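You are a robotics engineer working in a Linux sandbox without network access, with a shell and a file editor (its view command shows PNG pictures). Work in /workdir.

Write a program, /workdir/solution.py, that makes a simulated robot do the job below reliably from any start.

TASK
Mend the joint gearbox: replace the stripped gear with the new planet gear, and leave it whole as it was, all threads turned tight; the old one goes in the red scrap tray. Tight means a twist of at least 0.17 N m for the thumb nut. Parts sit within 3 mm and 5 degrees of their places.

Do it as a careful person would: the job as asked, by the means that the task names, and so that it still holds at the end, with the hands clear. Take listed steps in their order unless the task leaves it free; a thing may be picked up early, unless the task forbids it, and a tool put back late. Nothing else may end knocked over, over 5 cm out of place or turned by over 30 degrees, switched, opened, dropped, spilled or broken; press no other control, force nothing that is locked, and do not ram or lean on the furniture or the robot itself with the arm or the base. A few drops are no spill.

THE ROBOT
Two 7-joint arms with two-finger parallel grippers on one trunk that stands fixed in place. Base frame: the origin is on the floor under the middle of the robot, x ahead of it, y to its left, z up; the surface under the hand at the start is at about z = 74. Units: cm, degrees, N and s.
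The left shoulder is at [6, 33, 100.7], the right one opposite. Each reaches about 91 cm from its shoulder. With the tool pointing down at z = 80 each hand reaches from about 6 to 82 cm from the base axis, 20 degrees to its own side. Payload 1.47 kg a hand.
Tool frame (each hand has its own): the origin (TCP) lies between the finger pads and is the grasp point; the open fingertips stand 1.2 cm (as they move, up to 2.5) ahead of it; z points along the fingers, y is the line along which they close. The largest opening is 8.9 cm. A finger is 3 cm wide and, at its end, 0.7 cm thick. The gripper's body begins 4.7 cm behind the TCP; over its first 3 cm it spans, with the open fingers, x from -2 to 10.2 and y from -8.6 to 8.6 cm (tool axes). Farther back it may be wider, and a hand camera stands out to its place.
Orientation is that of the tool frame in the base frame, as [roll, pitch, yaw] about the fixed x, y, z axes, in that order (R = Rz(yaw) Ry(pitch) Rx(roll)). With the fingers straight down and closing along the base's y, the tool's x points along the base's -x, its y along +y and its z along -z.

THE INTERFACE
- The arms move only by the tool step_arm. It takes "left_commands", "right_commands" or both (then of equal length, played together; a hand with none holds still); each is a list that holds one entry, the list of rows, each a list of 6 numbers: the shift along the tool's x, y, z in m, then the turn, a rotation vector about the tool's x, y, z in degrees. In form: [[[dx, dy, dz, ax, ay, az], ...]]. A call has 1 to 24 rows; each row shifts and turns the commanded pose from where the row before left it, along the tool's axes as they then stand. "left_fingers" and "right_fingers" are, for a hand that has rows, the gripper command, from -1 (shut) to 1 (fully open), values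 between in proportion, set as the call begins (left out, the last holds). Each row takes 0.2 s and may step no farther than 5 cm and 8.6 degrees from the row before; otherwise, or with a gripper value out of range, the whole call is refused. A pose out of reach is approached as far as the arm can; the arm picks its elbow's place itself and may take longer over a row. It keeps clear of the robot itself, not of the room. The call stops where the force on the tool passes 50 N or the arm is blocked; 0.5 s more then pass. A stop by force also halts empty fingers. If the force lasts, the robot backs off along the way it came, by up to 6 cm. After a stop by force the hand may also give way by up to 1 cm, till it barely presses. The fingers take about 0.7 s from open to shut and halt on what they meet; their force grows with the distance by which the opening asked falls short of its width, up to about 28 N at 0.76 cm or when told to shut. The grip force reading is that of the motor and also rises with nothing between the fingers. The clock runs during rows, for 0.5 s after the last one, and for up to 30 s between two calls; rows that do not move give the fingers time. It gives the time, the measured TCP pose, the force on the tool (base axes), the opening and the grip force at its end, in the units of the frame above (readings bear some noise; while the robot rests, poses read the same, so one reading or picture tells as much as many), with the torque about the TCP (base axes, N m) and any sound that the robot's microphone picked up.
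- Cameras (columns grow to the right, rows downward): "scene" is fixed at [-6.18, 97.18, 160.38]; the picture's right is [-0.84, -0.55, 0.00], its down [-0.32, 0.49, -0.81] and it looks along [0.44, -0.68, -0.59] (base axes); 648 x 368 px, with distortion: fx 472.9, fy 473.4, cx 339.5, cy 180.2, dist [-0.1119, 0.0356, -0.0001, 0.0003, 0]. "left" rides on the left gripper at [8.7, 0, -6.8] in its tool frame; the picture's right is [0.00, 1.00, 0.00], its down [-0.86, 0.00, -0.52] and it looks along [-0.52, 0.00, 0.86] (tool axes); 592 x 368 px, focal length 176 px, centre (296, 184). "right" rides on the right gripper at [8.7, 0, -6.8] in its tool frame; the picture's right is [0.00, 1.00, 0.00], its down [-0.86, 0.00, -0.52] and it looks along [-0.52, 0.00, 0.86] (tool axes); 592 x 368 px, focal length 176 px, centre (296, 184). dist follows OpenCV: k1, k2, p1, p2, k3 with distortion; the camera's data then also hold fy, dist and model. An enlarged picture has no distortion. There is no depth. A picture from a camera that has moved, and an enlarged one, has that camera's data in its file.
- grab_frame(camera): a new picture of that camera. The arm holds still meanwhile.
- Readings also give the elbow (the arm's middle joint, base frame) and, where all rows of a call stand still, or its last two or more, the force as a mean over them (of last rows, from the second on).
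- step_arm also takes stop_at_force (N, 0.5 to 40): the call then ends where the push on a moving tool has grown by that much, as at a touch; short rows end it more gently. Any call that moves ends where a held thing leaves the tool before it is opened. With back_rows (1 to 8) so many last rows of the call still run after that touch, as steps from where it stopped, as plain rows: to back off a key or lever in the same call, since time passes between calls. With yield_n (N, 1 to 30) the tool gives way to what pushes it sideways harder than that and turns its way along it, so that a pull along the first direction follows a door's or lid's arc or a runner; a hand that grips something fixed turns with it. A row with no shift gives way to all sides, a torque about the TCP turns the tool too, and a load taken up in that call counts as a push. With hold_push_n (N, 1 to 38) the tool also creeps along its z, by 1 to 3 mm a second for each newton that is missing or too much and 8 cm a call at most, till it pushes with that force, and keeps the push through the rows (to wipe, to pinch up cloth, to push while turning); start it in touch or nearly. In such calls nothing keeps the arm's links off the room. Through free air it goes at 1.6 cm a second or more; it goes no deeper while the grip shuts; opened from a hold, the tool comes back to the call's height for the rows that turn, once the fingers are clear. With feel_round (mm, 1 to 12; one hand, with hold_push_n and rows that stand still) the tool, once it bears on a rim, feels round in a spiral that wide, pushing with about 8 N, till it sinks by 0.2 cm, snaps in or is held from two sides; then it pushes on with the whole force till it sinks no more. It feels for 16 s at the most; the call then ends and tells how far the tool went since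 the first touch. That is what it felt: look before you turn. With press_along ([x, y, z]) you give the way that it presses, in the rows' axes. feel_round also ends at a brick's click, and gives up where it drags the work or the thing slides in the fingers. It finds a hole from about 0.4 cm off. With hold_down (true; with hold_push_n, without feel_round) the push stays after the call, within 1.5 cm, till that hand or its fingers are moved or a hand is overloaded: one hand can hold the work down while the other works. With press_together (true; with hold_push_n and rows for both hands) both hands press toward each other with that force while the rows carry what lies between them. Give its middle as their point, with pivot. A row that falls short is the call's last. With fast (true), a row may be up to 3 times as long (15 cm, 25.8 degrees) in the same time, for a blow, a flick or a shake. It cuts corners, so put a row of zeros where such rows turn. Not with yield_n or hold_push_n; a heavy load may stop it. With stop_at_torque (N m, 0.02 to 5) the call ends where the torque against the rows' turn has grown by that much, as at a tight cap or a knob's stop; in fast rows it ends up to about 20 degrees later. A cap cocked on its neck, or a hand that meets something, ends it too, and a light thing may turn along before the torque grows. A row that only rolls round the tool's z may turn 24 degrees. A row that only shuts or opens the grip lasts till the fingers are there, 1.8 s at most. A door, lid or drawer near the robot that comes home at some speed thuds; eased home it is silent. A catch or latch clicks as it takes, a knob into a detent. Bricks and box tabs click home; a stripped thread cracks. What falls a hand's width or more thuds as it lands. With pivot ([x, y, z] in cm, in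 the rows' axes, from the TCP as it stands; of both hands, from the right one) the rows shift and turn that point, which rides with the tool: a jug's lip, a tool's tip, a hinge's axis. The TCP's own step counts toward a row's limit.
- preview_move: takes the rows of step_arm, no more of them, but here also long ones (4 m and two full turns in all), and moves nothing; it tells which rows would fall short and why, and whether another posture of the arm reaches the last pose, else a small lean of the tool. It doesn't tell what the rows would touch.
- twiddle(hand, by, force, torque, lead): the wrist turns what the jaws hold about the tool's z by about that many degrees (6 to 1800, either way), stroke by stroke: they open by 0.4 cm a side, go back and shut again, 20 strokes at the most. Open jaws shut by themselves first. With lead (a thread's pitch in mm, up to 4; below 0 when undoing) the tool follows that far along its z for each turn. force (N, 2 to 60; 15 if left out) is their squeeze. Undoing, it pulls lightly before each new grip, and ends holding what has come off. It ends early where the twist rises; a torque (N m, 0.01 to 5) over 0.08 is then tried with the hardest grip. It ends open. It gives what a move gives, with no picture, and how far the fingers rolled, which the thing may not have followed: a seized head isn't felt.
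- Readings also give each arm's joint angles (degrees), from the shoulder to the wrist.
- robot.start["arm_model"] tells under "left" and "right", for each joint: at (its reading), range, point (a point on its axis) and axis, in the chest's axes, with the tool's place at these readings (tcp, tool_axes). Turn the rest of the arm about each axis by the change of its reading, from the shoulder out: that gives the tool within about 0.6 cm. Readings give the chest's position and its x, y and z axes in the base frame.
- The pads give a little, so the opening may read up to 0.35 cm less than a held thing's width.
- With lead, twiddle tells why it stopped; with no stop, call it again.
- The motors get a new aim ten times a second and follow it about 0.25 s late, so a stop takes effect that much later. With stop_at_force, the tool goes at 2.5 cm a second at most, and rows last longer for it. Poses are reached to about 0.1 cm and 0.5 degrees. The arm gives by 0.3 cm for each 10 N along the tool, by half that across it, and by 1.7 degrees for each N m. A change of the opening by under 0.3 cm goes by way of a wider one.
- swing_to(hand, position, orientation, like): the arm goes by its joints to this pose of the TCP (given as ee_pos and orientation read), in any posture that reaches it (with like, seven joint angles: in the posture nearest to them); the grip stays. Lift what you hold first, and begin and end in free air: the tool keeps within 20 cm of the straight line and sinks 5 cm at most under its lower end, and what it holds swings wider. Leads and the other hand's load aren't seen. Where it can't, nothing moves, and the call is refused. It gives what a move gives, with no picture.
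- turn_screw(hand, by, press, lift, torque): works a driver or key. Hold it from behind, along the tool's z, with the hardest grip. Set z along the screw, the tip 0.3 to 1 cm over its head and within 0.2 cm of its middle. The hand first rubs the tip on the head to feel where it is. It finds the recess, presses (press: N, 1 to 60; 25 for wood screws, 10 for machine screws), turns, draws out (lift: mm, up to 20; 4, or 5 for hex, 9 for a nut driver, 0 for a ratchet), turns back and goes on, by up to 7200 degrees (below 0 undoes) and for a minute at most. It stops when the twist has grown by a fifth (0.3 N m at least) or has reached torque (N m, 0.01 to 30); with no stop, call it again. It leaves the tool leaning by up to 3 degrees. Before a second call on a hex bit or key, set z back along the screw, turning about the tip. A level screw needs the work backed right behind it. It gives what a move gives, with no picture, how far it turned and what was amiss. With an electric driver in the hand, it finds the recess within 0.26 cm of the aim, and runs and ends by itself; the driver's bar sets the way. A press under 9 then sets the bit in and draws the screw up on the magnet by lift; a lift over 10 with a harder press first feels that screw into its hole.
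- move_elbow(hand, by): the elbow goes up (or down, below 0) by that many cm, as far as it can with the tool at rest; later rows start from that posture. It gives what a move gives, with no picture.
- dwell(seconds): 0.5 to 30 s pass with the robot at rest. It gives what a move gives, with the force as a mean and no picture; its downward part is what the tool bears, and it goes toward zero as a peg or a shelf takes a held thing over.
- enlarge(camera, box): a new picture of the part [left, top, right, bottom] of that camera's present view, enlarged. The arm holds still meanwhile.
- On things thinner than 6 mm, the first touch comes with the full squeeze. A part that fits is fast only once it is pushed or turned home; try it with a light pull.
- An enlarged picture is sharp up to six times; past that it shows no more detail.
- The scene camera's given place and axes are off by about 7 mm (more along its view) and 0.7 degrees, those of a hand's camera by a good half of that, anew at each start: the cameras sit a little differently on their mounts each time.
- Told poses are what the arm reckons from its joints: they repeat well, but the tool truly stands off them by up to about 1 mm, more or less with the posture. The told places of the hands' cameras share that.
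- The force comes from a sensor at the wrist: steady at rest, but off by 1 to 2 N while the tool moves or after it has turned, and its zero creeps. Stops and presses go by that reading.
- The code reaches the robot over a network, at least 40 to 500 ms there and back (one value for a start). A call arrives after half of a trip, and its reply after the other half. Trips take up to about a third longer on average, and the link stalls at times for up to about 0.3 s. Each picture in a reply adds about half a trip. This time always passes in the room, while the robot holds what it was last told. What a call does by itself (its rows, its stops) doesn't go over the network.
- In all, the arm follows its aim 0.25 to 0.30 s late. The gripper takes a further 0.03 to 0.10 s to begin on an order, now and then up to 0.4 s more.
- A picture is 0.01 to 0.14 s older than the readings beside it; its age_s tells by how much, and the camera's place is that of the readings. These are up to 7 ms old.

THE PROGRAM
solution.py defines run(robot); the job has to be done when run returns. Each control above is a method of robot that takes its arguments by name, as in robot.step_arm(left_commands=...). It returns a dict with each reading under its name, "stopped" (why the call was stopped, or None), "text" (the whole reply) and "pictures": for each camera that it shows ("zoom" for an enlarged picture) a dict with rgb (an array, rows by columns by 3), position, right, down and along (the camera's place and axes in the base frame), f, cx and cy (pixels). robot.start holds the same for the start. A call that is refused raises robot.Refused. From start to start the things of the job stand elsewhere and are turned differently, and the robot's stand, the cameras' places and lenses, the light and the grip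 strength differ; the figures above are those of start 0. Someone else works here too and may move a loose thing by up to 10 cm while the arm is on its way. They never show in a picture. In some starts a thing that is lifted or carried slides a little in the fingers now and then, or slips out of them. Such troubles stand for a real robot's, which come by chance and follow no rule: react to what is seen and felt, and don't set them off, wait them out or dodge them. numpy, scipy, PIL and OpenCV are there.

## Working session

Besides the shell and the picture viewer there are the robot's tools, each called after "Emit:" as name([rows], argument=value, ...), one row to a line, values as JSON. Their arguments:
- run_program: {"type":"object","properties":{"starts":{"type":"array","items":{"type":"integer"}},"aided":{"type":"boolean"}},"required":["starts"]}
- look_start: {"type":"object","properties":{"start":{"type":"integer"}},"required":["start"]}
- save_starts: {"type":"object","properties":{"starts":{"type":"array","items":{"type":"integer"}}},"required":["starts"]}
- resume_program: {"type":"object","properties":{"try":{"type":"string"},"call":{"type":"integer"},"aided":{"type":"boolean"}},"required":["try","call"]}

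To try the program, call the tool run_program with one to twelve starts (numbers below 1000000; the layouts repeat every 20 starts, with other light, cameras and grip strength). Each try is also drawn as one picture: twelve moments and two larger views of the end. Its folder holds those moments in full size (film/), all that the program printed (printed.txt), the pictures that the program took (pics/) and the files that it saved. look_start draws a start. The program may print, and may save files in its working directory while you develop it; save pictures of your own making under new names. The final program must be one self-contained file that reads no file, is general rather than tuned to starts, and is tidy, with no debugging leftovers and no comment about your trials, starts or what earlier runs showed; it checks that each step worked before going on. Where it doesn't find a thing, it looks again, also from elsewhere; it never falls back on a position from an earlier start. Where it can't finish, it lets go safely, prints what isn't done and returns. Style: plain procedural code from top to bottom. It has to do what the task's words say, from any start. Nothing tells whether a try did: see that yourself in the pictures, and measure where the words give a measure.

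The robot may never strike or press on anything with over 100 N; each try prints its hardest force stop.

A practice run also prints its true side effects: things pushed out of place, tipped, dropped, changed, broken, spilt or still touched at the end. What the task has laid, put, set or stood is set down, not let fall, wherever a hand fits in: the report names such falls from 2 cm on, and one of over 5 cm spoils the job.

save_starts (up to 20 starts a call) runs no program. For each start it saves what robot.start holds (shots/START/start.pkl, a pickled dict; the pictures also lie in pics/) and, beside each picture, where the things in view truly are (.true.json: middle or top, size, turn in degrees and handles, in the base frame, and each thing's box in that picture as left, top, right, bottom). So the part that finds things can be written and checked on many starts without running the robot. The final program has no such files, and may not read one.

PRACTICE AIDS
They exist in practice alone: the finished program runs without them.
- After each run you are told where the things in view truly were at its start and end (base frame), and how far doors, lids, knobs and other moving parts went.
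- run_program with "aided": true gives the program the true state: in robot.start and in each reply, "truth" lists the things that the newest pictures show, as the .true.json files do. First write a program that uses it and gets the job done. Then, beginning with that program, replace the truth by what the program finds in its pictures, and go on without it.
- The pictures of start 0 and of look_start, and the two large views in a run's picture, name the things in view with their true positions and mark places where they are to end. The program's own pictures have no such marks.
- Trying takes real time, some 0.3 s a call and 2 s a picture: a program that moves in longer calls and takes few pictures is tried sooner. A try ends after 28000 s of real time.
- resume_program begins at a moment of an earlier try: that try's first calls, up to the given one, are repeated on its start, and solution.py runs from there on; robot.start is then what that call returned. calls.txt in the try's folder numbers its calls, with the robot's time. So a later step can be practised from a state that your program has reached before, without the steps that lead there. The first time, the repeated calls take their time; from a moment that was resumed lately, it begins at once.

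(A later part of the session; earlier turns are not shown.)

```bash
cd /workdir && sed -n 420,800p dev/main.py
```

```text
            return True
        if norm(tool_pose()[0] - pos) < 0.3 and norm(tool_pose()[1] - rot) < 0.06:
            return False
        now.aim = tool_pose()
    raise Trouble("the arm does not get to its pose")


def roll(angle, along_thread=False, width=None, **options):
    """Turn about the tool's axis, clockwise above 0; new fingers are set first."""
    count = int(abs(angle) / 23.9) + 1
    row = [0, 0, along_thread * PITCH * angle / 360 / count, 0, 0, angle / count]
    return play([STILL] * (0 if width is None else 3) + [row] * count, width, **options)


def hang(rot):
    """How far the fingers, or what they hold, reach below the TCP."""
    points = np.array([[-1.2, 0, 2.5], [1.2, 0, 2.5]])
    if now.held:
        points = np.vstack([points, now.grip[0] + np.vstack(now.held.solid) @ now.grip[1].T])
    return -(points @ rot[2]).min()


def rise():
    """Straight up, till the hand and its load would pass over the gearbox."""
    pos, rot = now.aim
    if pos[2] < CLEAR + hang(rot) - 0.3:
        if move(at_height(pos, CLEAR + hang(rot)), rot, 0.5, stop_at_force=15):
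            raise Trouble("the hand caught on something on its way up")


def travel(pos, rot, width=None):
    """Go to a pose, or to over it if it is low, passing above everything."""
    rise()
    pos = at_height(pos, max(pos[2], CLEAR + hang(rot)))
    move(pos, rot, 2.0 if now.held else 4.0, may_unwind=True, width=width)


def lower(pos, rot, beyond, force):
    """Down to a pose, and gently on by up to beyond, till a touch. Returns the height over the pose."""
    if not move(pos + 0.7 * UP, rot, 0.4, stop_at_force=6):
        move(pos - beyond * UP, rot, 0.15, stop_at_force=force)
    return tool_pose()[0][2] - pos[2]


def in_reach(pos):
    """The nearest point at the same height that the working hand reaches."""
    shoulder = at_height(SHOULDER[now.hand], pos[2])
    most = np.sqrt(REACH ** 2 - max(pos[2] - 78, 0) ** 2)
    return shoulder + (pos - shoulder) * np.clip(apart(pos, shoulder), 20, most) / apart(pos, shoulder)


# ------------------------------------------------------- room for the hand

def obstacles(but):
    """What the hand has to keep off, as columns: x, y, top, radius."""
    rim = now.box + circle(6.9, 1.2, 36)[:, :3]
    corners = at_height(now.box, TABLE + 1.2) + 9.2 * heading(now.box_yaw + np.arange(45.0, 360, 90))
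    groups = [(now.box[None], 8), (rim, 0.9), (corners, 2), (now.clutter, 1),
              (now.box + 4.1 * UP + CARRIER * heading(stud_yaw(np.arange(3.0))), 0.6)]
    groups += [(np.vstack(pieces), 0.1) for _, pieces in known_things(but)]
    return np.vstack([np.column_stack([tops, np.full(len(tops), radius)]) for tops, radius in groups])


def hand_points(width):
    """Points of the hand in the tool frame, each with the room it should have."""
    layers = [(2.5, 0.75), (1.6, 0.75), (0.7, 1.4), (-1.5, 3.0)]
    fingers = [(x, side * (width / 2 + y), z, 0.4) for z, thick in layers for y in (0, thick)
               for side in (-1, 1) for x in (-1.3, -0.65, 0, 0.65, 1.3)]
    body = [(x, y, z, 2.0) for z, back in ((-4.7, -2), (-9, -4.5), (-16, -5), (-24, -6))
            for x in np.linspace(back, 10.2, 6) for y in np.linspace(-8, 8, 7)]
    return np.array(fingers + body)


def roomiest(options, but=None):
    """Of the options (position, orientation, opening, cost), the best for room, reach and turning."""
    columns, yaw = obstacles(but), yaw_and_lean(now.aim[1])[0]

    def cost(option):
        pos, rot, width, extra = option
        hand = hand_points(width)
        points, near = pos + hand[:, :3] @ rot.T, columns[apart(columns[:, :3], pos) < 30]
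        gaps = np.maximum(cdist(points[:, :2], near[:, :2]) - near[:, 3], points[:, 2:] - near[:, 2])
        crowding = max((1 - gaps.min(1, initial=9) / hand[:, 3]).max(), 0)
        return extra + crowding + norm(in_reach(pos) - pos) / 4 + abs(wrap(yaw_and_lean(rot)[0] - yaw)) / 1500

    return min(options, key=cost)[:3]


def look_from_above(point, height, radius):
    """A close view with the camera that high, nearly straight over the point."""
    options = [(point + (8.7 - 0.22 * height) * heading(yaw) + (height - 6.8) * UP, down(yaw), OPEN, 0)
               for yaw in yaw_and_lean(now.aim[1])[0] + np.arange(0.0, 360, 30)]
    pos, rot, _ = roomiest(options, now.held)
    travel(in_reach(pos), rot)
    return close_view(point, radius)


def free_spots(part):
    """Some places on the bare table for the part, each with its cost."""
    free = now.bare & (apart(now.map, now.box) > 11.5)
    for other in now.parts:
        if other is not part and other.pos is not None:
            free &= apart(now.map, other.pos) > other.radius + 0.5
    room = 0.5 * ndimage.distance_transform_edt(free) - part.radius
    to_edge = 0.5 * ndimage.distance_transform_edt(now.table) - part.radius
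    stretch = apart(now.map, SHOULDER[now.hand])
    cost = apart(now.map, part.pos) + 8 * np.maximum(3.5 - room, 0) + 3 * np.maximum(10 - to_edge, 0)
    cost += sum(np.maximum(apart(now.map, shoulder) - 60, 0) for shoulder in SHOULDER.values())
    cost[(room < 0.5) | (stretch < 27) | (stretch > 60)] = np.inf
    spots = []
    while len(spots) < 12 and np.isfinite(cost.min()):
        best = np.unravel_index(cost.argmin(), cost.shape)
        spots.append((now.map[best], cost[best] / 60))
        cost[apart(now.map, now.map[best]) < 5] = np.inf
    if not spots:
        raise Trouble(f"there is no room on the table for the {part.name}")
    return spots


# ------------------------------------------- the table, the tray, the gearbox

def map_table(view):
    """Note where the table is, where it is bare, and how high other things on it may stand."""
    light = np.nan_to_num(sample(view, now.map, cv2.GaussianBlur(view["image"].max(2), (0, 0), 1.0)))
    grey = sample(view, now.map, colour_mask(view, "grey")) > 0.5
    light /= np.percentile(light[grey & (apart(now.map, now.box) < 25)], 65)
    plain = grey & (light > 0.62) & (light < 1.3) & (ndimage.morphological_gradient(light, 3) < 0.13)
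    dark, _ = ndimage.label(ndimage.binary_opening(light < 0.5, np.ones((5, 5))))
    floor = np.isin(dark, dark[0]) & (dark > 0)
    near_edge = int(np.percentile(floor.sum(0), 30)) + 8
    floor[near_edge:] = np.maximum.accumulate(floor[near_edge:])      # the wall is as grey as the table
    now.table = ~np.maximum.accumulate(floor[::-1])[::-1]
    now.bare = plain & now.table
    other = now.table & ~plain & (apart(now.map, now.box) > 12) & (apart(now.map, now.tray) > 9)
    depth = 0.5 * ndimage.distance_transform_edt(ndimage.binary_closing(other, iterations=2))
    now.clutter = (now.map + np.minimum(2 * depth, 27)[..., None] * UP)[::3, ::3][depth[::3, ::3] > 0]


def spot_box(view):
    """Roughly where the blue ring is, or None."""
    places = now.map + (BOX_FLOOR - TABLE) * UP
    blue = np.nan_to_num(sample(view, places + 1.2 * UP, colour_mask(view, "blue")))
    radius = norm(grid(np.zeros(3), 9.5, 0.5), axis=-1)
    band, beside = abs(radius - 6.9) < 0.5, abs(abs(radius - 6.9) - 2) < 0.5
    score = cv2.filter2D(blue, -1, band / band.sum() - beside / beside.sum())
    return places.reshape(-1, 3)[score.argmax()] if score.max() > 0.45 else None


def spot_tray(view):
    """Note the tray's place if the view shows all of it."""
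    places = grid(at_height(now.map.mean((0, 1)), TRAY_RIM), 45, 0.25)
    red = ndimage.binary_fill_holes(sample(view, places, colour_mask(view, "red")) > 0.5)
    blobs, count = ndimage.label(ndimage.binary_opening(red, norm(grid(np.zeros(3), 2, 0.25), axis=-1) <= 2))
    for label in range(1, count + 1):
        centre, size, yaw = cv2.minAreaRect(places[blobs == label][:, :2].astype(np.float32))
        if 8.5 < min(size) < 12.5 and 10.5 < max(size) < 15:
            now.tray, now.tray_rot = at_height(centre, TRAY_FLOOR), turn(yaw * UP)
            now.tray_half = np.array([5.8, 4.8] if size[0] > size[1] else [4.8, 5.8])
            return True
    return False


def lookouts():
    """Whole pictures of the table from one high place after another."""
    for place in LOOKOUTS:
        travel(in_reach(np.array(place, float)), down(0), None if now.held else OPEN)
        yield wide_view()


def survey():
    """Find the gearbox and the tray from high up, and map the table."""
    box, tray_seen = None, False
    for view in lookouts():
        tray_seen = spot_tray(view) or tray_seen
        if box is None:
            box, overview = spot_box(view), view
        if box is not None and tray_seen:
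            break
    if box is None or now.tray is None:
        raise Trouble("the gearbox or the scrap tray is not to be seen")
    if now.box is None or apart(box, now.box) > 1.2:
        now.box = box
    if not now.held:
        map_table(overview)


def carrier_outline():
    """The tops of the three studs, or of the nuts that cover them."""
    return np.vstack([shifted(nut.outline, stud + (nut.pos[2] - BOX_FLOOR) * UP) if nut.mounted
                      else shifted(STUD_TOP, stud) for nut, stud in zip(now.nuts, STUDS)])


def place_box(pos, yaw):
    """Note the gearbox's pose; the parts on it go along."""
    now.box, now.box_yaw = pos, yaw
    for part in now.parts:
        if part.mounted:
            part.pos, part.rot = at_height(seat_of(part), part.pos[2]), turn(yaw * UP)


def carrier_yaw(view, centre):
    """Which way the studs stand, whatever is on them."""
    stack = np.vstack([STUD_TOP, HUB[::2], shifted(NUT["outline"][::2], NUT["seat"] * UP)])
    outline = np.vstack([shifted(stack, stud) for stud in STUDS] + [shifted(PLATE["outline"], PLATE["seat"] * UP)])
    _, _, rot = search(view, outline, grid(centre, 0.07, 0.07), 0.07, now.box_yaw + np.arange(-60, 60))
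    return bearing(rot[:, 0])


def view_ring():
    """Look down on the gearbox, wherever it now is. Returns the view and the ring's place."""
    for _ in range(3):
        view = look_from_above(now.box + UP, 20, 10)
        centre = match_ring(view, now.box, 2.4)
        if centre is not None:
            return view, at_height(centre, BOX_FLOOR)
        survey()
    raise Trouble("the gearbox's ring is not to be made out")


def locate_box():
    """Measure the gearbox's pose. Returns the view."""
    view, centre = view_ring()
    pos, rot, _ = fit(view, carrier_outline(), centre, turn(carrier_yaw(view, centre) * UP), (0.05, 0.05, 0, 1), 0.12)
    place_box(pos, bearing(rot[:, 0]))
    return view


def box_in_place():
    """Whether the ring, seen from where the hand is, still lies where it was measured."""
    centre = match_ring(close_view(now.box, 10), now.box, 0.6)
    return centre is not None and apart(centre, now.box) < 0.25


def calibrate():
    """Work out how the hand's camera truly sits, from views all round the gearbox's ring."""
    _, centre = view_ring()
    first = yaw_and_lean(now.aim[1])[0] + wrist_angle() - 140 * np.sign(wrist_angle())
    way, seen = np.sign(wrist_angle()), []
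    for swing, ahead, aside, height in ((0, 3, 0, 22), (0, 4, 4, 13), (90, 4, -4, 13), (135, 1, 0, 11),
                                        (180, 4, 0, 13), (180, 0, 0, 20), (270, 1, 0, 11)):
        yaw = first + way * swing
        travel(in_reach(centre + ahead * heading(yaw) + aside * heading(yaw + 90) + height * UP), down(yaw))
        view = close_view(centre + UP, 10)
        pos = match_ring(view, centre, 2.4)
        if pos is None:
            raise Trouble("the gearbox's ring was lost from sight")
        seen.append((view, edge_hits(view, RING, pos, LEVEL, 0.5, BLUENESS)))

    def errors(x):
        return np.concatenate([misfit(with_mount(view, x[:6]), hits, at_height(x[6:], BOX_FLOOR), LEVEL)
                               for view, hits in seen])

    best = optimize.least_squares(errors, np.r_[STILL, centre[:2]], loss="soft_l1", f_scale=0.02)
    if np.percentile(abs(best.fun), 90) > 0.07:
        raise Trouble("the views of the gearbox do not agree")
    now.mount[now.hand], now.box = best.x[:6], at_height(best.x[6:], BOX_FLOOR)


def rest(hand):
    """Take a hand out of the way."""
    if hand != now.hand:
        now.hand = hand
        now.aim = tool_pose()
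    rise()
    if now.aim[0][2] < 100:
        move(in_reach(at_height(now.aim[0], 100)), now.aim[1])
    travel(REST[hand], down(0))


def stretch_to(hand, points):
    return max(apart(point, SHOULDER[hand]) for point in points)


def switch_to(hand):
    """Rest the other hand and balance this one's colours on the grey table."""
    rest("left" if hand == "right" else "right")
    now.hand = hand
    now.aim = tool_pose()
    view = next(lookouts())
    colours = sample(view, grid(at_height(LOOKOUTS[0], TABLE), 18, 0.5)).reshape(-1, 3)
    colours = colours[colours.min(1) > 50]
    now.balance[hand] = now.balance[hand] * np.median(colours.mean(1, keepdims=True) / colours, 0)


def use_hand_for(*points):
    """Go on with a calibrated hand that reaches the points; the present one if it does so with ease."""
    best = min(SHOULDER, key=lambda hand: stretch_to(hand, points))
    if stretch_to(now.hand, points) > max(REACH - 3, stretch_to(best, points)):
        switch_to(best)
    if now.hand not in now.mount:
        calibrate()


# ------------------------------------------------------------ finding parts

def evidence(view, part):
    """Per pixel: 1 for the part's colour where no known thing explains it, -1 where the part is not."""
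    coloured = colour_mask(view, part.colour)
    explained, hidden = np.zeros_like(coloured), np.zeros_like(coloured)
    margin = np.ones((2 * int(0.25 * view["f"] / (view["eye"][2] - BOX_FLOOR)) + 3,) * 2, np.uint8)
    for colour, pieces in known_things(part):
        mask = silhouette(view, pieces, coloured.shape)
        if colour == part.colour:
            explained |= cv2.dilate(mask, margin) > 0
        else:
            explained &= cv2.erode(mask, margin) == 0
            hidden |= mask > 0
    return np.where(coloured, np.where(explained, 0, 1), np.where(hidden, -0.5, -1)).astype(np.float32)


def sightings(view, part):
    """Places of blobs that have the part's colour and about its size."""
    blobs = cv2.morphologyEx((evidence(view, part) > 0).astype(np.uint8), cv2.MORPH_OPEN, np.ones((3, 3)))
    _, _, stats, centres = cv2.connectedComponentsWithStats(blobs)
    found = []
    for pixels, centre in zip(stats[1:, cv2.CC_STAT_AREA], centres[1:]):
        ray = view["axes"] @ [*(centre - view["centre"]) / view["f"], 1]
        high, low = ((z + 1 - view["eye"][2]) / min(ray[2], -0.01) for z in (BOX_FLOOR + 1, TABLE))
        depth = high if apart(view["eye"] + high * ray, now.box) < 8.5 else low
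        place = view["eye"] + depth * ray
        size = pixels * (depth / view["f"]) ** 2 / norm(ray) / part.area
        around = now.bare[abs(apart(now.map, place) - part.radius - 2) < 1]
        on_table = around.sum() > 0.3 * around.size and min(apart(place, s) for s in SHOULDER.values()) < REACH + 3
        if 0.25 < size < 2.2 and (on_table or apart(place, now.box) < 12 or in_tray(place)):
            off = 0 if part.pos is None else apart(place, part.pos)
            found.append((abs(np.log(size)) + off / 20 + 2 * (depth == high), place))
    return [place for _, place in sorted(found, key=lambda item: item[0])][:3]


def upright_grasps(part, pos, rot):
    yaws = yaw_and_lean(now.aim[1])[0] - bearing(rot[:, 0]) + np.arange(0.0, 360, 15)
    return [(pos + part.grip * rot[:, 2], rot @ down(yaw), part.width + 1.2, 0) for yaw in yaws]


def stands_near(part, place):
    """Look from over a place; note the part's pose if it stands upright there."""
    place = at_height(place, TRAY_FLOOR if in_tray(place) else TABLE)
    pos, rot, _ = roomiest(upright_grasps(part, place, LEVEL), part)
    travel(in_reach(pos), rot, OPEN)
    view = close_view(place + UP, part.radius + 2.5)
    cell, yaws = (0.07, [0]) if part.tint is None else (0.2, bearing(part.rot[:, 0]) + np.arange(-60, 60, 5))
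    pose = match_part(view, part, grid(place, 1.8, cell), (1, 1, 0, 10), yaws)
    if pose:
        part.pos, part.rot = pose
    if pose and part is now.new:
        _, _, rot = search(view, TEETH, part.pos, 0.06, range(part.period))
        _, part.rot, quality = fit(view, TEETH, part.pos, rot, (0, 0, 0, 5), 0.1)
        return quality > 0.4
    return pose is not None


def lies_near(part, place):
    """Look from four sides; note the part's pose, however it lies, if its silhouettes are there."""
    yaw, seen = np.clip(bearing(place - SHOULDER[now.hand]), -40, 40), []
    for ahead, aside in ((2, 10), (5, 0), (2, -10), (-4, 0)):
        pos = place + ahead * heading(yaw) + aside * heading(yaw + 90)
        travel(in_reach(at_height(pos, max(place[2] + 11, CLEAR + 4))), down(yaw), OPEN)
        view = close_view(place, 1.5 * part.radius + 3)
        weights = cv2.resize(evidence(view, part), None, fx=0.5, fy=0.5, interpolation=cv2.INTER_AREA)
        seen.append(({**view, "f": view["f"] / 2, "centre": view["centre"] / 2 - 0.25}, weights))
    points = np.vstack(part.solid)

    def origin(middle, rot):
        pos = middle - rot[:, 2] * part.height / 2
        least = TABLE - (points @ rot[2]).min()
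        alone = apart(pos, now.box) > 11 + part.radius and apart(pos, now.tray) > 8 + part.radius
        return at_height(pos, least if alone else max(pos[2], least))

    def overlap(middle, rot):
        pos = origin(middle, rot)
        masks = [silhouette(view, [pos + piece @ rot.T for piece in part.solid], w.shape) for view, w in seen]
        areas = [cv2.countNonZero(mask) for mask in masks]
        return sum(cv2.mean(w, mask)[0] * area for (_, w), mask, area in zip(seen, masks, areas)), sum(areas)

    def climb(middle, rot, sizes):
        score = overlap(middle, rot)
        for size in sizes:
            trial = middle + now.random.normal(0, 0.3 * size, 3), turn(now.random.normal(0, 15 * size, 3)) @ rot
            result = overlap(*trial)
            if result > score:
                score, (middle, rot) = result, trial
```

```bash
cd /workdir && sed -n 800,1250p dev/main.py; cat dev/harness.py dev/rep.py
```

```text
                score, (middle, rot) = result, trial
        return score, middle, rot

    space = np.vstack([grid(place + z * UP, part.radius + 2, 0.25) for z in np.arange(-3, 4, 0.25)])
    votes = sum(np.nan_to_num(sample(view, space, cv2.GaussianBlur(w, (0, 0), 10)), nan=-1) for view, w in seen)
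    middle = space[votes > votes.max() - 0.3].mean(0)
    starts = [turn(spin * UP) @ turn([0, lean, 0]) for lean in (0, 60, 120, 180) for spin in range(0, 360, 72)]
    rough = sorted((climb(middle, rot, np.geomspace(1.5, 0.3, 150)) for rot in starts), key=lambda r: r[0])
    fine = [climb(middle, rot, np.geomspace(0.6, 0.05, 400)) for _, middle, rot in rough[-5:]]
    (score, area), middle, rot = max(fine, key=lambda r: r[0])
    if score > 0.35 * area:
        part.pos, part.rot = origin(middle, rot), rot
    return score > 0.35 * area


def search_views():
    yield locate_box()
    survey()
    yield from lookouts()


def find(part):
    """Find a loose part and note its pose. True if it stands upright on the table or in the tray."""
    part.mounted = False
    if part.pos is not None and apart(part.pos, now.box) > 9:
        use_hand_for(part.pos)
        if stands_near(part, part.pos):
            return True
    for view in lookouts() if part.pos is None else search_views():
        for place in sightings(view, part):
            use_hand_for(place)
            if apart(place, now.box) > 9 and stands_near(part, place):
                return True
            if lies_near(part, place):
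                return tilt(part.rot) < 20 and part.pos[2] < TABLE + 1 and stands_near(part, part.pos)
    raise Trouble(f"the {part.name} is not to be found")


def over_seat(part):
    """How high the part sits over its seat in the gearbox; None if it is not on there."""
    seat = seat_of(part)
    rot = roomiest(upright_grasps(part, seat, LEVEL), part)[1]
    travel(at_height(seat, CLEAR + 4) - 2 * rot[:, 0], rot, OPEN)
    view = close_view(seat + 1.5 * UP, part.radius + 1.5)
    places = seat + np.outer(np.arange(-0.2, 2, 0.05), UP)
    pose = match_part(view, part, places, (0.01, 0.01, 1, 1), [now.box_yaw])
    part.mounted = pose is not None
    if part.mounted:
        part.pos, part.rot = pose
    return part.pos[2] - seat[2] if part.mounted else None


# ----------------------------------------------------------- handling parts

def righting_lean(grip_rot):
    """The lean of the tool that brings a part, so held, nearest to upright."""
    return min(range(0, 61, 5), key=lambda lean: max(tilt(down(0, lean) @ grip_rot), 8) + lean / 4)


def odd_grasps(part):
    """Ways to take a part that lies anyhow; cheaper where it can then be stood up."""
    axis, leaning = part.rot[:, 2], tilt(part.rot)
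    if leaning < 25:
        return upright_grasps(part, part.pos, part.rot)
    across = heading(bearing(axis) + 90 + np.arange(0.0, 180, 30 if leaning > 165 else 180))
    if part is now.plate:
        holds = [(1.4 * UP, across[0], part.width)] if leaning < 70 else []
        holds += [(0.85 * stud, part.rot @ np.cross(UP, stud) / CARRIER, 2.2) for stud in STUDS]
    elif part.period:
        holds = [(0.6 * UP, line, 2 * part.radius) for line in across]
    else:
        holds = [(1.15 * UP, line, part.width) for line in across] + [(0.9 * UP, axis, part.height)]
    options = []
    for centre, line, width in holds:
        for closing in (line, -line) if abs(line[2]) < 0.45 else ():
            back = np.cross(UP, closing) / norm(closing[:2])
            for lean in (-25, 0, 25):
                rot = np.column_stack([back, closing, np.cross(back, closing)]) @ turn([0, lean, 0])
                left = tilt(down(0, righting_lean(rot.T @ part.rot)) @ rot.T @ part.rot)
                for depth in (0.8, 0.4, 0.0, -0.3) if line is axis else (0.8, 0.4):
                    pos = part.pos + part.rot @ centre - (2.5 - depth) * rot[:, 2]
                    pos[2] = max(pos[2], TABLE + 0.15 + hang(rot))
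                    options.append((pos, rot, width + 0.9, left / 400 - depth / 4 + 0.15 * now.random.random()))
    return options


def close_on(part, width):
    play([STILL], width=0)
    if abs(reading("gripper_width") - width) > 0.45:
        raise Trouble(f"the fingers did not close on the {part.name}")


def note_held(part):
    pos, rot = tool_pose()
    now.held, now.grip, part.mounted = part, ((part.pos - pos) @ rot, rot.T @ part.rot), False


def reach_for(part, pos, rot, width):
    travel(pos, rot, width)
    if move(pos, rot, 0.4, stop_at_force=6) and tool_pose()[0][2] > pos[2] + 0.3:
        raise Trouble(f"the fingers met something on their way to the {part.name}")


def pick(part):
    pos, rot, width = roomiest(odd_grasps(part), part)
    reach_for(part, pos, rot, width)
    close_on(part, width - 1.1)
    note_held(part)


def arm_gets_to(pos, rot):
    start, frame = now.aim
    row = np.r_[(pos - start) @ frame / 100, Rotation.from_matrix(frame.T @ rot).as_rotvec(degrees=True)]
    reply = now.robot.preview_move(**{f"{now.hand}_commands": [[row.tolist()]]})
    return not reply.get(f"{now.hand} hand would fall short")


def setting_poses(spots, lean):
    """Tool poses that rest the held part on one of the spots."""
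    middle, options = now.grip[0] + now.grip[1][:, 2] * now.held.height / 2, []
    for spot, cost in spots:
        outward = spot - SHOULDER[now.hand]
        if lean > 20:                                   # the fingers have to point away from the shoulder
            yaws = bearing(-outward) + np.arange(-60, 61, 20)
            cost += max(45 - norm(outward[:2]), 0) / 10
        else:
            yaws = yaw_and_lean(now.aim[1])[0] + np.arange(0, 360, 30)
        for rot in (down(yaw, lean) for yaw in yaws):
            pos = at_height(spot - rot @ middle, spot[2] + hang(rot))
            options.append((pos, rot, reading("gripper_width") + 1.4, cost))
    return options


def release():
    now.held = None
    play([STILL], width=reading("gripper_width") + 1.2)
    rise()


def lower_onto(pos, rot):
    """Bring the held part down till it bears on what is under it."""
    travel(pos, rot)
    if not -0.7 < lower(pos, rot, 1.0, 3) < 1.3:
        raise Trouble(f"the {now.held.name} did not come to rest where it should")


def set_down():
    """Stand the held part on a free place of the table, as upright as the grip allows."""
    rise()
    pos, rot, _ = roomiest(setting_poses(free_spots(now.held), righting_lean(now.grip[1])), now.held)
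    lower_onto(pos, rot)
    release()


def held_pose():
    """The pose in which the camera sees the held part, upright in the fingers."""
    part = now.held
    view = close_view(middle_of(part), part.radius + 1.3)
    places = np.stack([grid(part.pos + z * UP, 0.24, 0.06) for z in np.arange(-1.2, 0.4, 0.1)])
    pose = match_part(view, part, places, (0.3, 0.3, 1, 0 if part.tint is None else 5), [bearing(part.rot[:, 0])])
    if pose is None:
        raise Trouble(f"the {part.name} does not sit straight in the fingers")
    return view, *pose


def fetch(part):
    """Take a loose part upright; first stand it up, or bring it nearer, if need be."""
    for _ in range(TRIES):
        if find(part):
            hand = now.hand
            use_hand_for(part.pos, seat_of(part))
            if stretch_to(now.hand, (part.pos, seat_of(part))) < REACH:
                if hand == now.hand or stands_near(part, part.pos):
                    break
                continue
        use_hand_for(part.pos)
        pick(part)
        set_down()
    else:
        raise Trouble(f"the {part.name} does not stay upright")
    floor = part.pos[2]
    pick(part)
    # The part still stands at a known height, which tells how far off the range judged from its size is.
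    view, pos, part.rot = held_pose()
    now.range_scale = (floor + part.outline[0, 2] - view["eye"][2]) / (pos[2] + part.outline[0, 2] - view["eye"][2])
    measure_grip(view, pos, part.rot)


def measure_grip(view, pos, rot):
    part = now.held
    face = part.outline[0, 2] * UP
    part.pos, part.rot = view["eye"] + now.range_scale * (pos + face - view["eye"]) - face, rot
    note_held(part)


def let_go():
    """After trouble: set down what is held, open the fingers and get clear."""
    for _ in range(3):
        try:
            now.aim = tool_pose()
            return set_down() if now.held else release()
        except (Trouble, now.robot.Refused) as trouble:
            print(f"While letting go: {trouble}.")


# ----------------------------------------------------------------- threads

def unscrew(nut, height):
    """Turn the nut off its stud; ends holding it."""
    pos = at_height(seat_of(nut), nut.pos[2] + nut.grip - 0.05)
    travel(pos, now.aim[1], nut.width + 1)
    roll(STROKE / 2 - wrist_angle())
    reach_for(nut, pos, now.aim[1], nut.width + 1)
    for _ in range(14):
        close_on(nut, nut.width)
        roll(-STROKE, along_thread=True)
        height += PITCH * STROKE / 360
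        if height > THREAD - 0.05:
            slack = reading("wrist_force")[2]
            play([[0, 0, -0.2, 0, 0, 0], STILL])
            if abs(reading("wrist_force")[2] - slack) < 1.5:
                nut.pos = tool_pose()[0] - nut.grip * UP
                return note_held(nut)
            play([[0, 0, 0.2, 0, 0, 0]])
        roll(STROKE, width=nut.width + 1)
    raise Trouble(f"the {nut.name} does not come off")


def screw_on(nut):
    """Run the held nut, which touches its stud, most of the way down the thread."""
    now.held = None
    for _ in range(int(THREAD / PITCH * 360 / STROKE)):
        if roll(STROKE, along_thread=True, stop_at_torque=0.2):
            break
        roll(-STROKE, width=nut.width + 1)
        close_on(nut, nut.width)


def tighten(nut):
    """Turn the nut between the fingers till it takes the torque."""
    for _ in range(3):
        now.reply = now.robot.twiddle(hand=now.hand, by=540, force=15, torque=TORQUE, lead=10 * PITCH)
        now.aim = tool_pose()
        if "rose to the torque" in now.reply["text"]:
            return
    raise Trouble(f"the {nut.name} does not get tight")


# ------------------------------------------------------------------- steps

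def get_ready():
    """Find the gearbox, calibrate a hand on it and see which gear is the stripped one."""
    switch_to("right")
    survey()
    use_hand_for(*(now.box + STUDS), *(now.box - STUDS))
    for part in (*now.nuts, now.plate):
        part.pos, part.mounted = seat_of(part), True
    view = locate_box()
    face = circle(1.6, 1.2, 36)[:, :3]
    brown = [share(view, "brown", now.box + CARRIER * heading(stud_yaw(k)) + face) for k in range(3)]
    if max(brown) < 0.1 + 2 * sorted(brown)[1]:
        raise Trouble("the stripped gear cannot be told from the others")
    now.old.stud = now.new.stud = int(np.argmax(brown))
    now.old.pos, now.old.mounted = seat_of(now.old), True


def take(part):
    """Take hold of a part, on its seat or wherever else it lies."""
    if apart(part.pos, seat_of(part)) < 3:
        use_hand_for(seat_of(part))
        locate_box()
        height = over_seat(part)
        if height is not None:
            return unscrew(part, height) if part.period is None else pick(part)
    find(part)
    pick(part)


def take_off(part):
    """Take a nut or the plate off the gearbox and set it on the table."""
    if apart(part.pos, now.box) < 12 or not find(part):
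        survey()
        take(part)
        set_down()
        find(part)
    if apart(part.pos, now.box) < 9 + part.radius:
        raise Trouble(f"the {part.name} is still on the gearbox")


def view_tray():
    """Look down on the tray, wherever it now is."""
    for _ in range(2):
        view = look_from_above(now.tray, 26, 13)
        if spot_tray(view):
            return view
        survey()
    raise Trouble("the scrap tray is not to be made out")


def lies_in_tray(gear):
    use_hand_for(now.tray)
    return any(in_tray(place) for place in sightings(view_tray(), gear))


def scrap(gear):
    """Lay the stripped gear in the scrap tray, unless it is there."""
    survey()
    if not gear.mounted and any(in_tray(place) for place in sightings(close_view(now.tray, 12), gear)):
        return
    while min(stretch_to(hand, (gear.pos, now.tray)) for hand in SHOULDER) > REACH and gear.mounted:
        take_off(gear)
    use_hand_for(gear.pos, now.tray)
    take(gear)
    view_tray()
    pos, rot, _ = roomiest(setting_poses([(now.tray, 0)], 0), gear)
    lower_onto(pos, rot)
    release()
    if not lies_in_tray(gear):
        raise Trouble(f"the {gear.name} is not in the tray")


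def meshing_yaw(view, gear):
    """The yaw at which the gear's teeth fall into the gaps of the ring."""
    angles = np.arange(0, 360, 0.5)
    teeth = now.box + 1.14 * UP + np.array([6.25, 6.35, 6.45])[:, None, None] * heading(angles)
    blue = np.nan_to_num(sample(view, teeth) @ BLUENESS).mean(0)
    gap = np.angle(-(blue * np.exp(1j * np.radians(RING_TEETH * angles))).sum(), deg=True) / RING_TEETH
    return stud_yaw(gear.stud) + wrap(gap - stud_yaw(gear.stud), 360 / RING_TEETH) * RING_TEETH / GEAR_TEETH


def seating_pose(part, yaw):
    """The tool pose that has the held part on its seat, turned to yaw."""
    rot = down(yaw - bearing(down(0) @ now.grip[1][:, 0]))
    return seat_of(part) - rot @ now.grip[0], rot


def bring_over_seat(part):
    """Fetch the part and line it up over its seat. Returns the tool pose that seats it."""
    fetch(part)
    for _ in range(3):
        view = locate_box()
        if part is now.new:
            yaws = meshing_yaw(view, part) + np.arange(0, 360, part.period)
            rot = roomiest([(*seating_pose(part, yaw), part.width + 1.6, 0) for yaw in yaws], part)[1]
            yaw = bearing(rot @ now.grip[1][:, 0])
        elif part is now.plate:
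            yaw = now.box_yaw
        else:
            yaw = bearing(part.rot[:, 0]) + wrist_angle() + STROKE / 2
        travel(*seating_pose(part, yaw))
        if box_in_place():
            measure_grip(*held_pose())
            pos, rot = seating_pose(part, yaw)
            move(at_height(pos, now.aim[0][2] - 0.3), rot)
            return pos, rot
    raise Trouble("the gearbox does not stay in place")


def height_left(part):
    """How far over its seat the camera sees the held part."""
    measure_grip(*held_pose())
    return part.pos[2] - seat_of(part)[2]


def push_home(part, pos, rot):
    """Lower the gear or the plate onto its seat, working it in where it catches."""
    if not move(pos + (4.5 - part.seat) * UP, rot, 0.3, stop_at_force=6):
        move(pos - 0.4 * UP, rot, 0.2, stop_at_force=6)
    for _ in range(3):
        height = height_left(part)
        if height < SEATED:
            return
        if not box_in_place():
            break
        if part is now.new and height < 1.4:
            play([[0, 0, 0, 0, 0, a] for a in (3, 3, -3, -3, -3, -3, -3, -3, 3, 3, 3, 3, 3, 3, 3, 3, -4, -4, -4)],
                 hold_push_n=6)
        else:
            play([STILL] * 3, hold_push_n=8, feel_round=3)
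    if height_left(part) > SEATED:
        raise Trouble(f"the {part.name} does not go down onto its seat")


def put_on(part):
    """Seat the new gear, the plate or a nut; a nut is turned tight."""
    height = None
    if part.pos is not None and apart(part.pos, seat_of(part)) < 3:
        locate_box()
        height = over_seat(part)
    if height is not None and height > SEATED:
        take_off(part)
    if not part.mounted:
        pos, rot = bring_over_seat(part)
        if part.period:
            push_home(part, pos, rot)
        elif abs(lower(pos + THREAD * UP, rot, 0.6, 4)) < 0.45 or abs(height_left(part) - THREAD) < 0.3:
            screw_on(part)
        else:
            raise Trouble(f"the {part.name} did not meet its stud")
    elif part.period is None:
        reach_for(part, part.pos + part.grip * UP, now.aim[1], part.width + 1)
    if part.period is None:
        tighten(part)
    release()
    part.pos, part.mounted = seat_of(part), True
    locate_box()
    check_seated(part)


def check_seated(part):
    height = over_seat(part)
    if height is None or height > SEATED:
        raise Trouble(f"the {part.name} is not on its seat")


def attempt(text, step, *args):
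    for _ in range(TRIES):
        try:
            step(*args)
            return True
        except (Trouble, now.robot.Refused) as trouble:
            print(f"Trying to {text}: {trouble}.")
            let_go()
    return False


def run(robot):
    nuts = [new_part(f"{which} thumb nut", NUT, "gold", k) for k, which in enumerate(("first", "second", "third"))]
    plate = new_part("keeper plate", PLATE, "red", None)
    old, new = new_part("stripped gear", GEAR, "brown", None), new_part("new gear", GEAR, "cream", None)
    vars(now).update(
        robot=robot, reply=robot.start, hand=None, held=None, mount={},
        balance={hand: np.ones(3, np.float32) for hand in SHOULDER}, random=np.random.default_rng(0),
        map=grid(np.array([50, -5, TABLE]), 45, 0.5), box=None, box_yaw=0.0, tray=None,
        nuts=nuts, plate=plate, old=old, new=new, parts=[old, new, plate, *nuts])

    steps = [("find the gearbox", get_ready)]
    steps += [(f"take off the {part.name}", take_off, part) for part in (*nuts, plate)]
    steps += [("lay the stripped gear in the scrap tray", scrap, old)]
    steps += [(f"put on the {part.name}", put_on, part) for part in (new, plate, *nuts)]
    steps += [("see that the stripped gear is still in the tray", scrap, old)]
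    while steps and attempt(*steps[0]):
        steps.pop(0)
    attempt("take the hand away", rest, now.hand)
    print("Not done: " + "; ".join(step[0] for step in steps) if steps else "The gearbox is mended.")


# ======================= development harness (not part of the final program)
import builtins as _b, pickle as _pk, time as _tm, traceback as _tb, os as _os, functools as _ft
np.set_printoptions(precision=2, suppress=True, linewidth=200)
_log = open('log.txt', 'a'); _D = dict(n=0, pics=0, depth=0, truth=None, stack=[])
def _L(*a): _b.print(*a, file=_log, flush=True)
def print(*a): _L('PRINT', *a); _b.print(now.reply['time_s'], *a)
def _s(x):
    if isinstance(x, SimpleNamespace): return x.name
    if isinstance(x, dict): return 'view'
    if isinstance(x, np.ndarray) and x.shape == (3, 3): return 'R(y%.1f t%.1f)' % (bearing(x[:, 0]), tilt(x))
    if isinstance(x, np.ndarray): return str(x) if x.size < 9 else 'A'
    if isinstance(x, (tuple, list)): return '(' + ','.join(_s(y) for y in x) + ')' if len(x) < 7 else 'L'
    if isinstance(x, float): return '%.2f' % x
    return str(x)[:20]
def _trace(name):
    f = globals()[name]
    @_ft.wraps(f)
    def g(*a, **k):
        _D['stack'].append((name, a))
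        if name in _BIG: _L('>' * len(_D['stack']), name, *[_s(x) for x in a], 't', now.reply['time_s'], 'call', _D['n'])
        try: r = f(*a, **k)
        finally: _D['stack'].pop()
        P = [x for x in a if isinstance(x, SimpleNamespace)] or ([now.held] if name == 'measure_grip' else [])
        _L('<' * (len(_D['stack']) + 1), name, _s(r), *[(_s(p.pos) + _s(p.rot) + str(p.rot[:, 2])) for p in P if name in _BIG + ['measure_grip']],
           *([now.box, round(now.box_yaw, 2)] if name in ('locate_box', 'survey') else [now.mount] if name == 'calibrate' else [now.grip[0], now.range_scale] if name == 'measure_grip' else []))
        return r
    globals()[name] = g
_BIG = 'get_ready take_off scrap put_on find stands_near lies_near over_seat pick set_down fetch unscrew screw_on tighten push_home let_go calibrate switch_to'.split()
for _n in _BIG + 'survey locate_box box_in_place search fit shows_colour sightings measure_grip lower meshing_yaw height_left roomiest spot_tray'.split(): _trace(_n)
class _Proxy:
    def __init__(s, r): s.r = r; s.start = r.start; s.Refused = r.Refused
    def __getattr__(s, name):
        def call(**k):
            if name == 'step_arm': k = _inject(s.r, k)
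            _D['n'] += 1
            r = getattr(s.r, name)(**k); h = now.hand
            if r.get('pictures'):
                _D['pics'] += 1
                _pk.dump(dict(pic=list(r['pictures'].values())[0], truth=r.get('truth'), stack=[x[0] for x in _D['stack']], now={a: b for a, b in vars(now).items() if a not in ('robot', 'camera', 'map') and (a != 'reply' or _D['n'] > 1)}), open('v%03d.pkl' % _D['pics'], 'wb'))
                _L('  PIC', _D['pics'], 'call', _D['n'], *[(t['name'][:5], t['centre'], t['yaw'], t['tilt']) for t in r.get('truth') or [] if t['name'] in ('thumb nut', 'joint motor', 'planet gear', 'stripped gear', 'keeper plate', 'scrap tray')])
            elif h + '_ee_pos' in r:
                _L('  M', _D['n'], r['time_s'], h[0], name[:4], r[h + '_ee_pos'], r[h + '_orientation'], 'F', r[h + '_wrist_force'], 'Mz', r[h + '_moment'][2], 'w', r[h + '_gripper_width'], 'j', r[h + '_joint angles'][0], r[h + '_joint angles'][6], 'e', r[h + '_elbow'][2],
                   *[l[:170] for l in r['text'].split('\n') if not l.startswith(('left_', 'right_', 'chest', 'time_s'))])
            return r
        return call
def _inject(r, k): return k
def _after(r): pass
_START = int(_os.getcwd().split('start')[-1]) if 'start' in _os.getcwd() else -1
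_run = run
def run(robot):
    t = _tm.process_time()
    try:
        _run(_Proxy(robot)); _after(now.robot)
    except Exception:
        _L(_tb.format_exc()); raise
    _L('END cpu', _tm.process_time() - t, 'calls', _D['n'], 'pics', _D['pics'], _os.getcwd())
def rep(a,b,f='/workdir/dev/main.py'):
    s=open(f).read();assert s.count(a)==1,(s.count(a),a);open(f,'w').write(s.replace(a,b))
def fn(name,text,f='/workdir/dev/main.py'):
    import re
    s=open(f).read();m=re.search(r'^def %s\(.*?(?=^\n\n(def |# ---)|\Z)'%name,s,re.S|re.M);assert m,name
    open(f,'w').write(s[:m.start()]+(text.strip('\n')+'\n'+s[m.end():] if text else s[m.end()+2:]))
```

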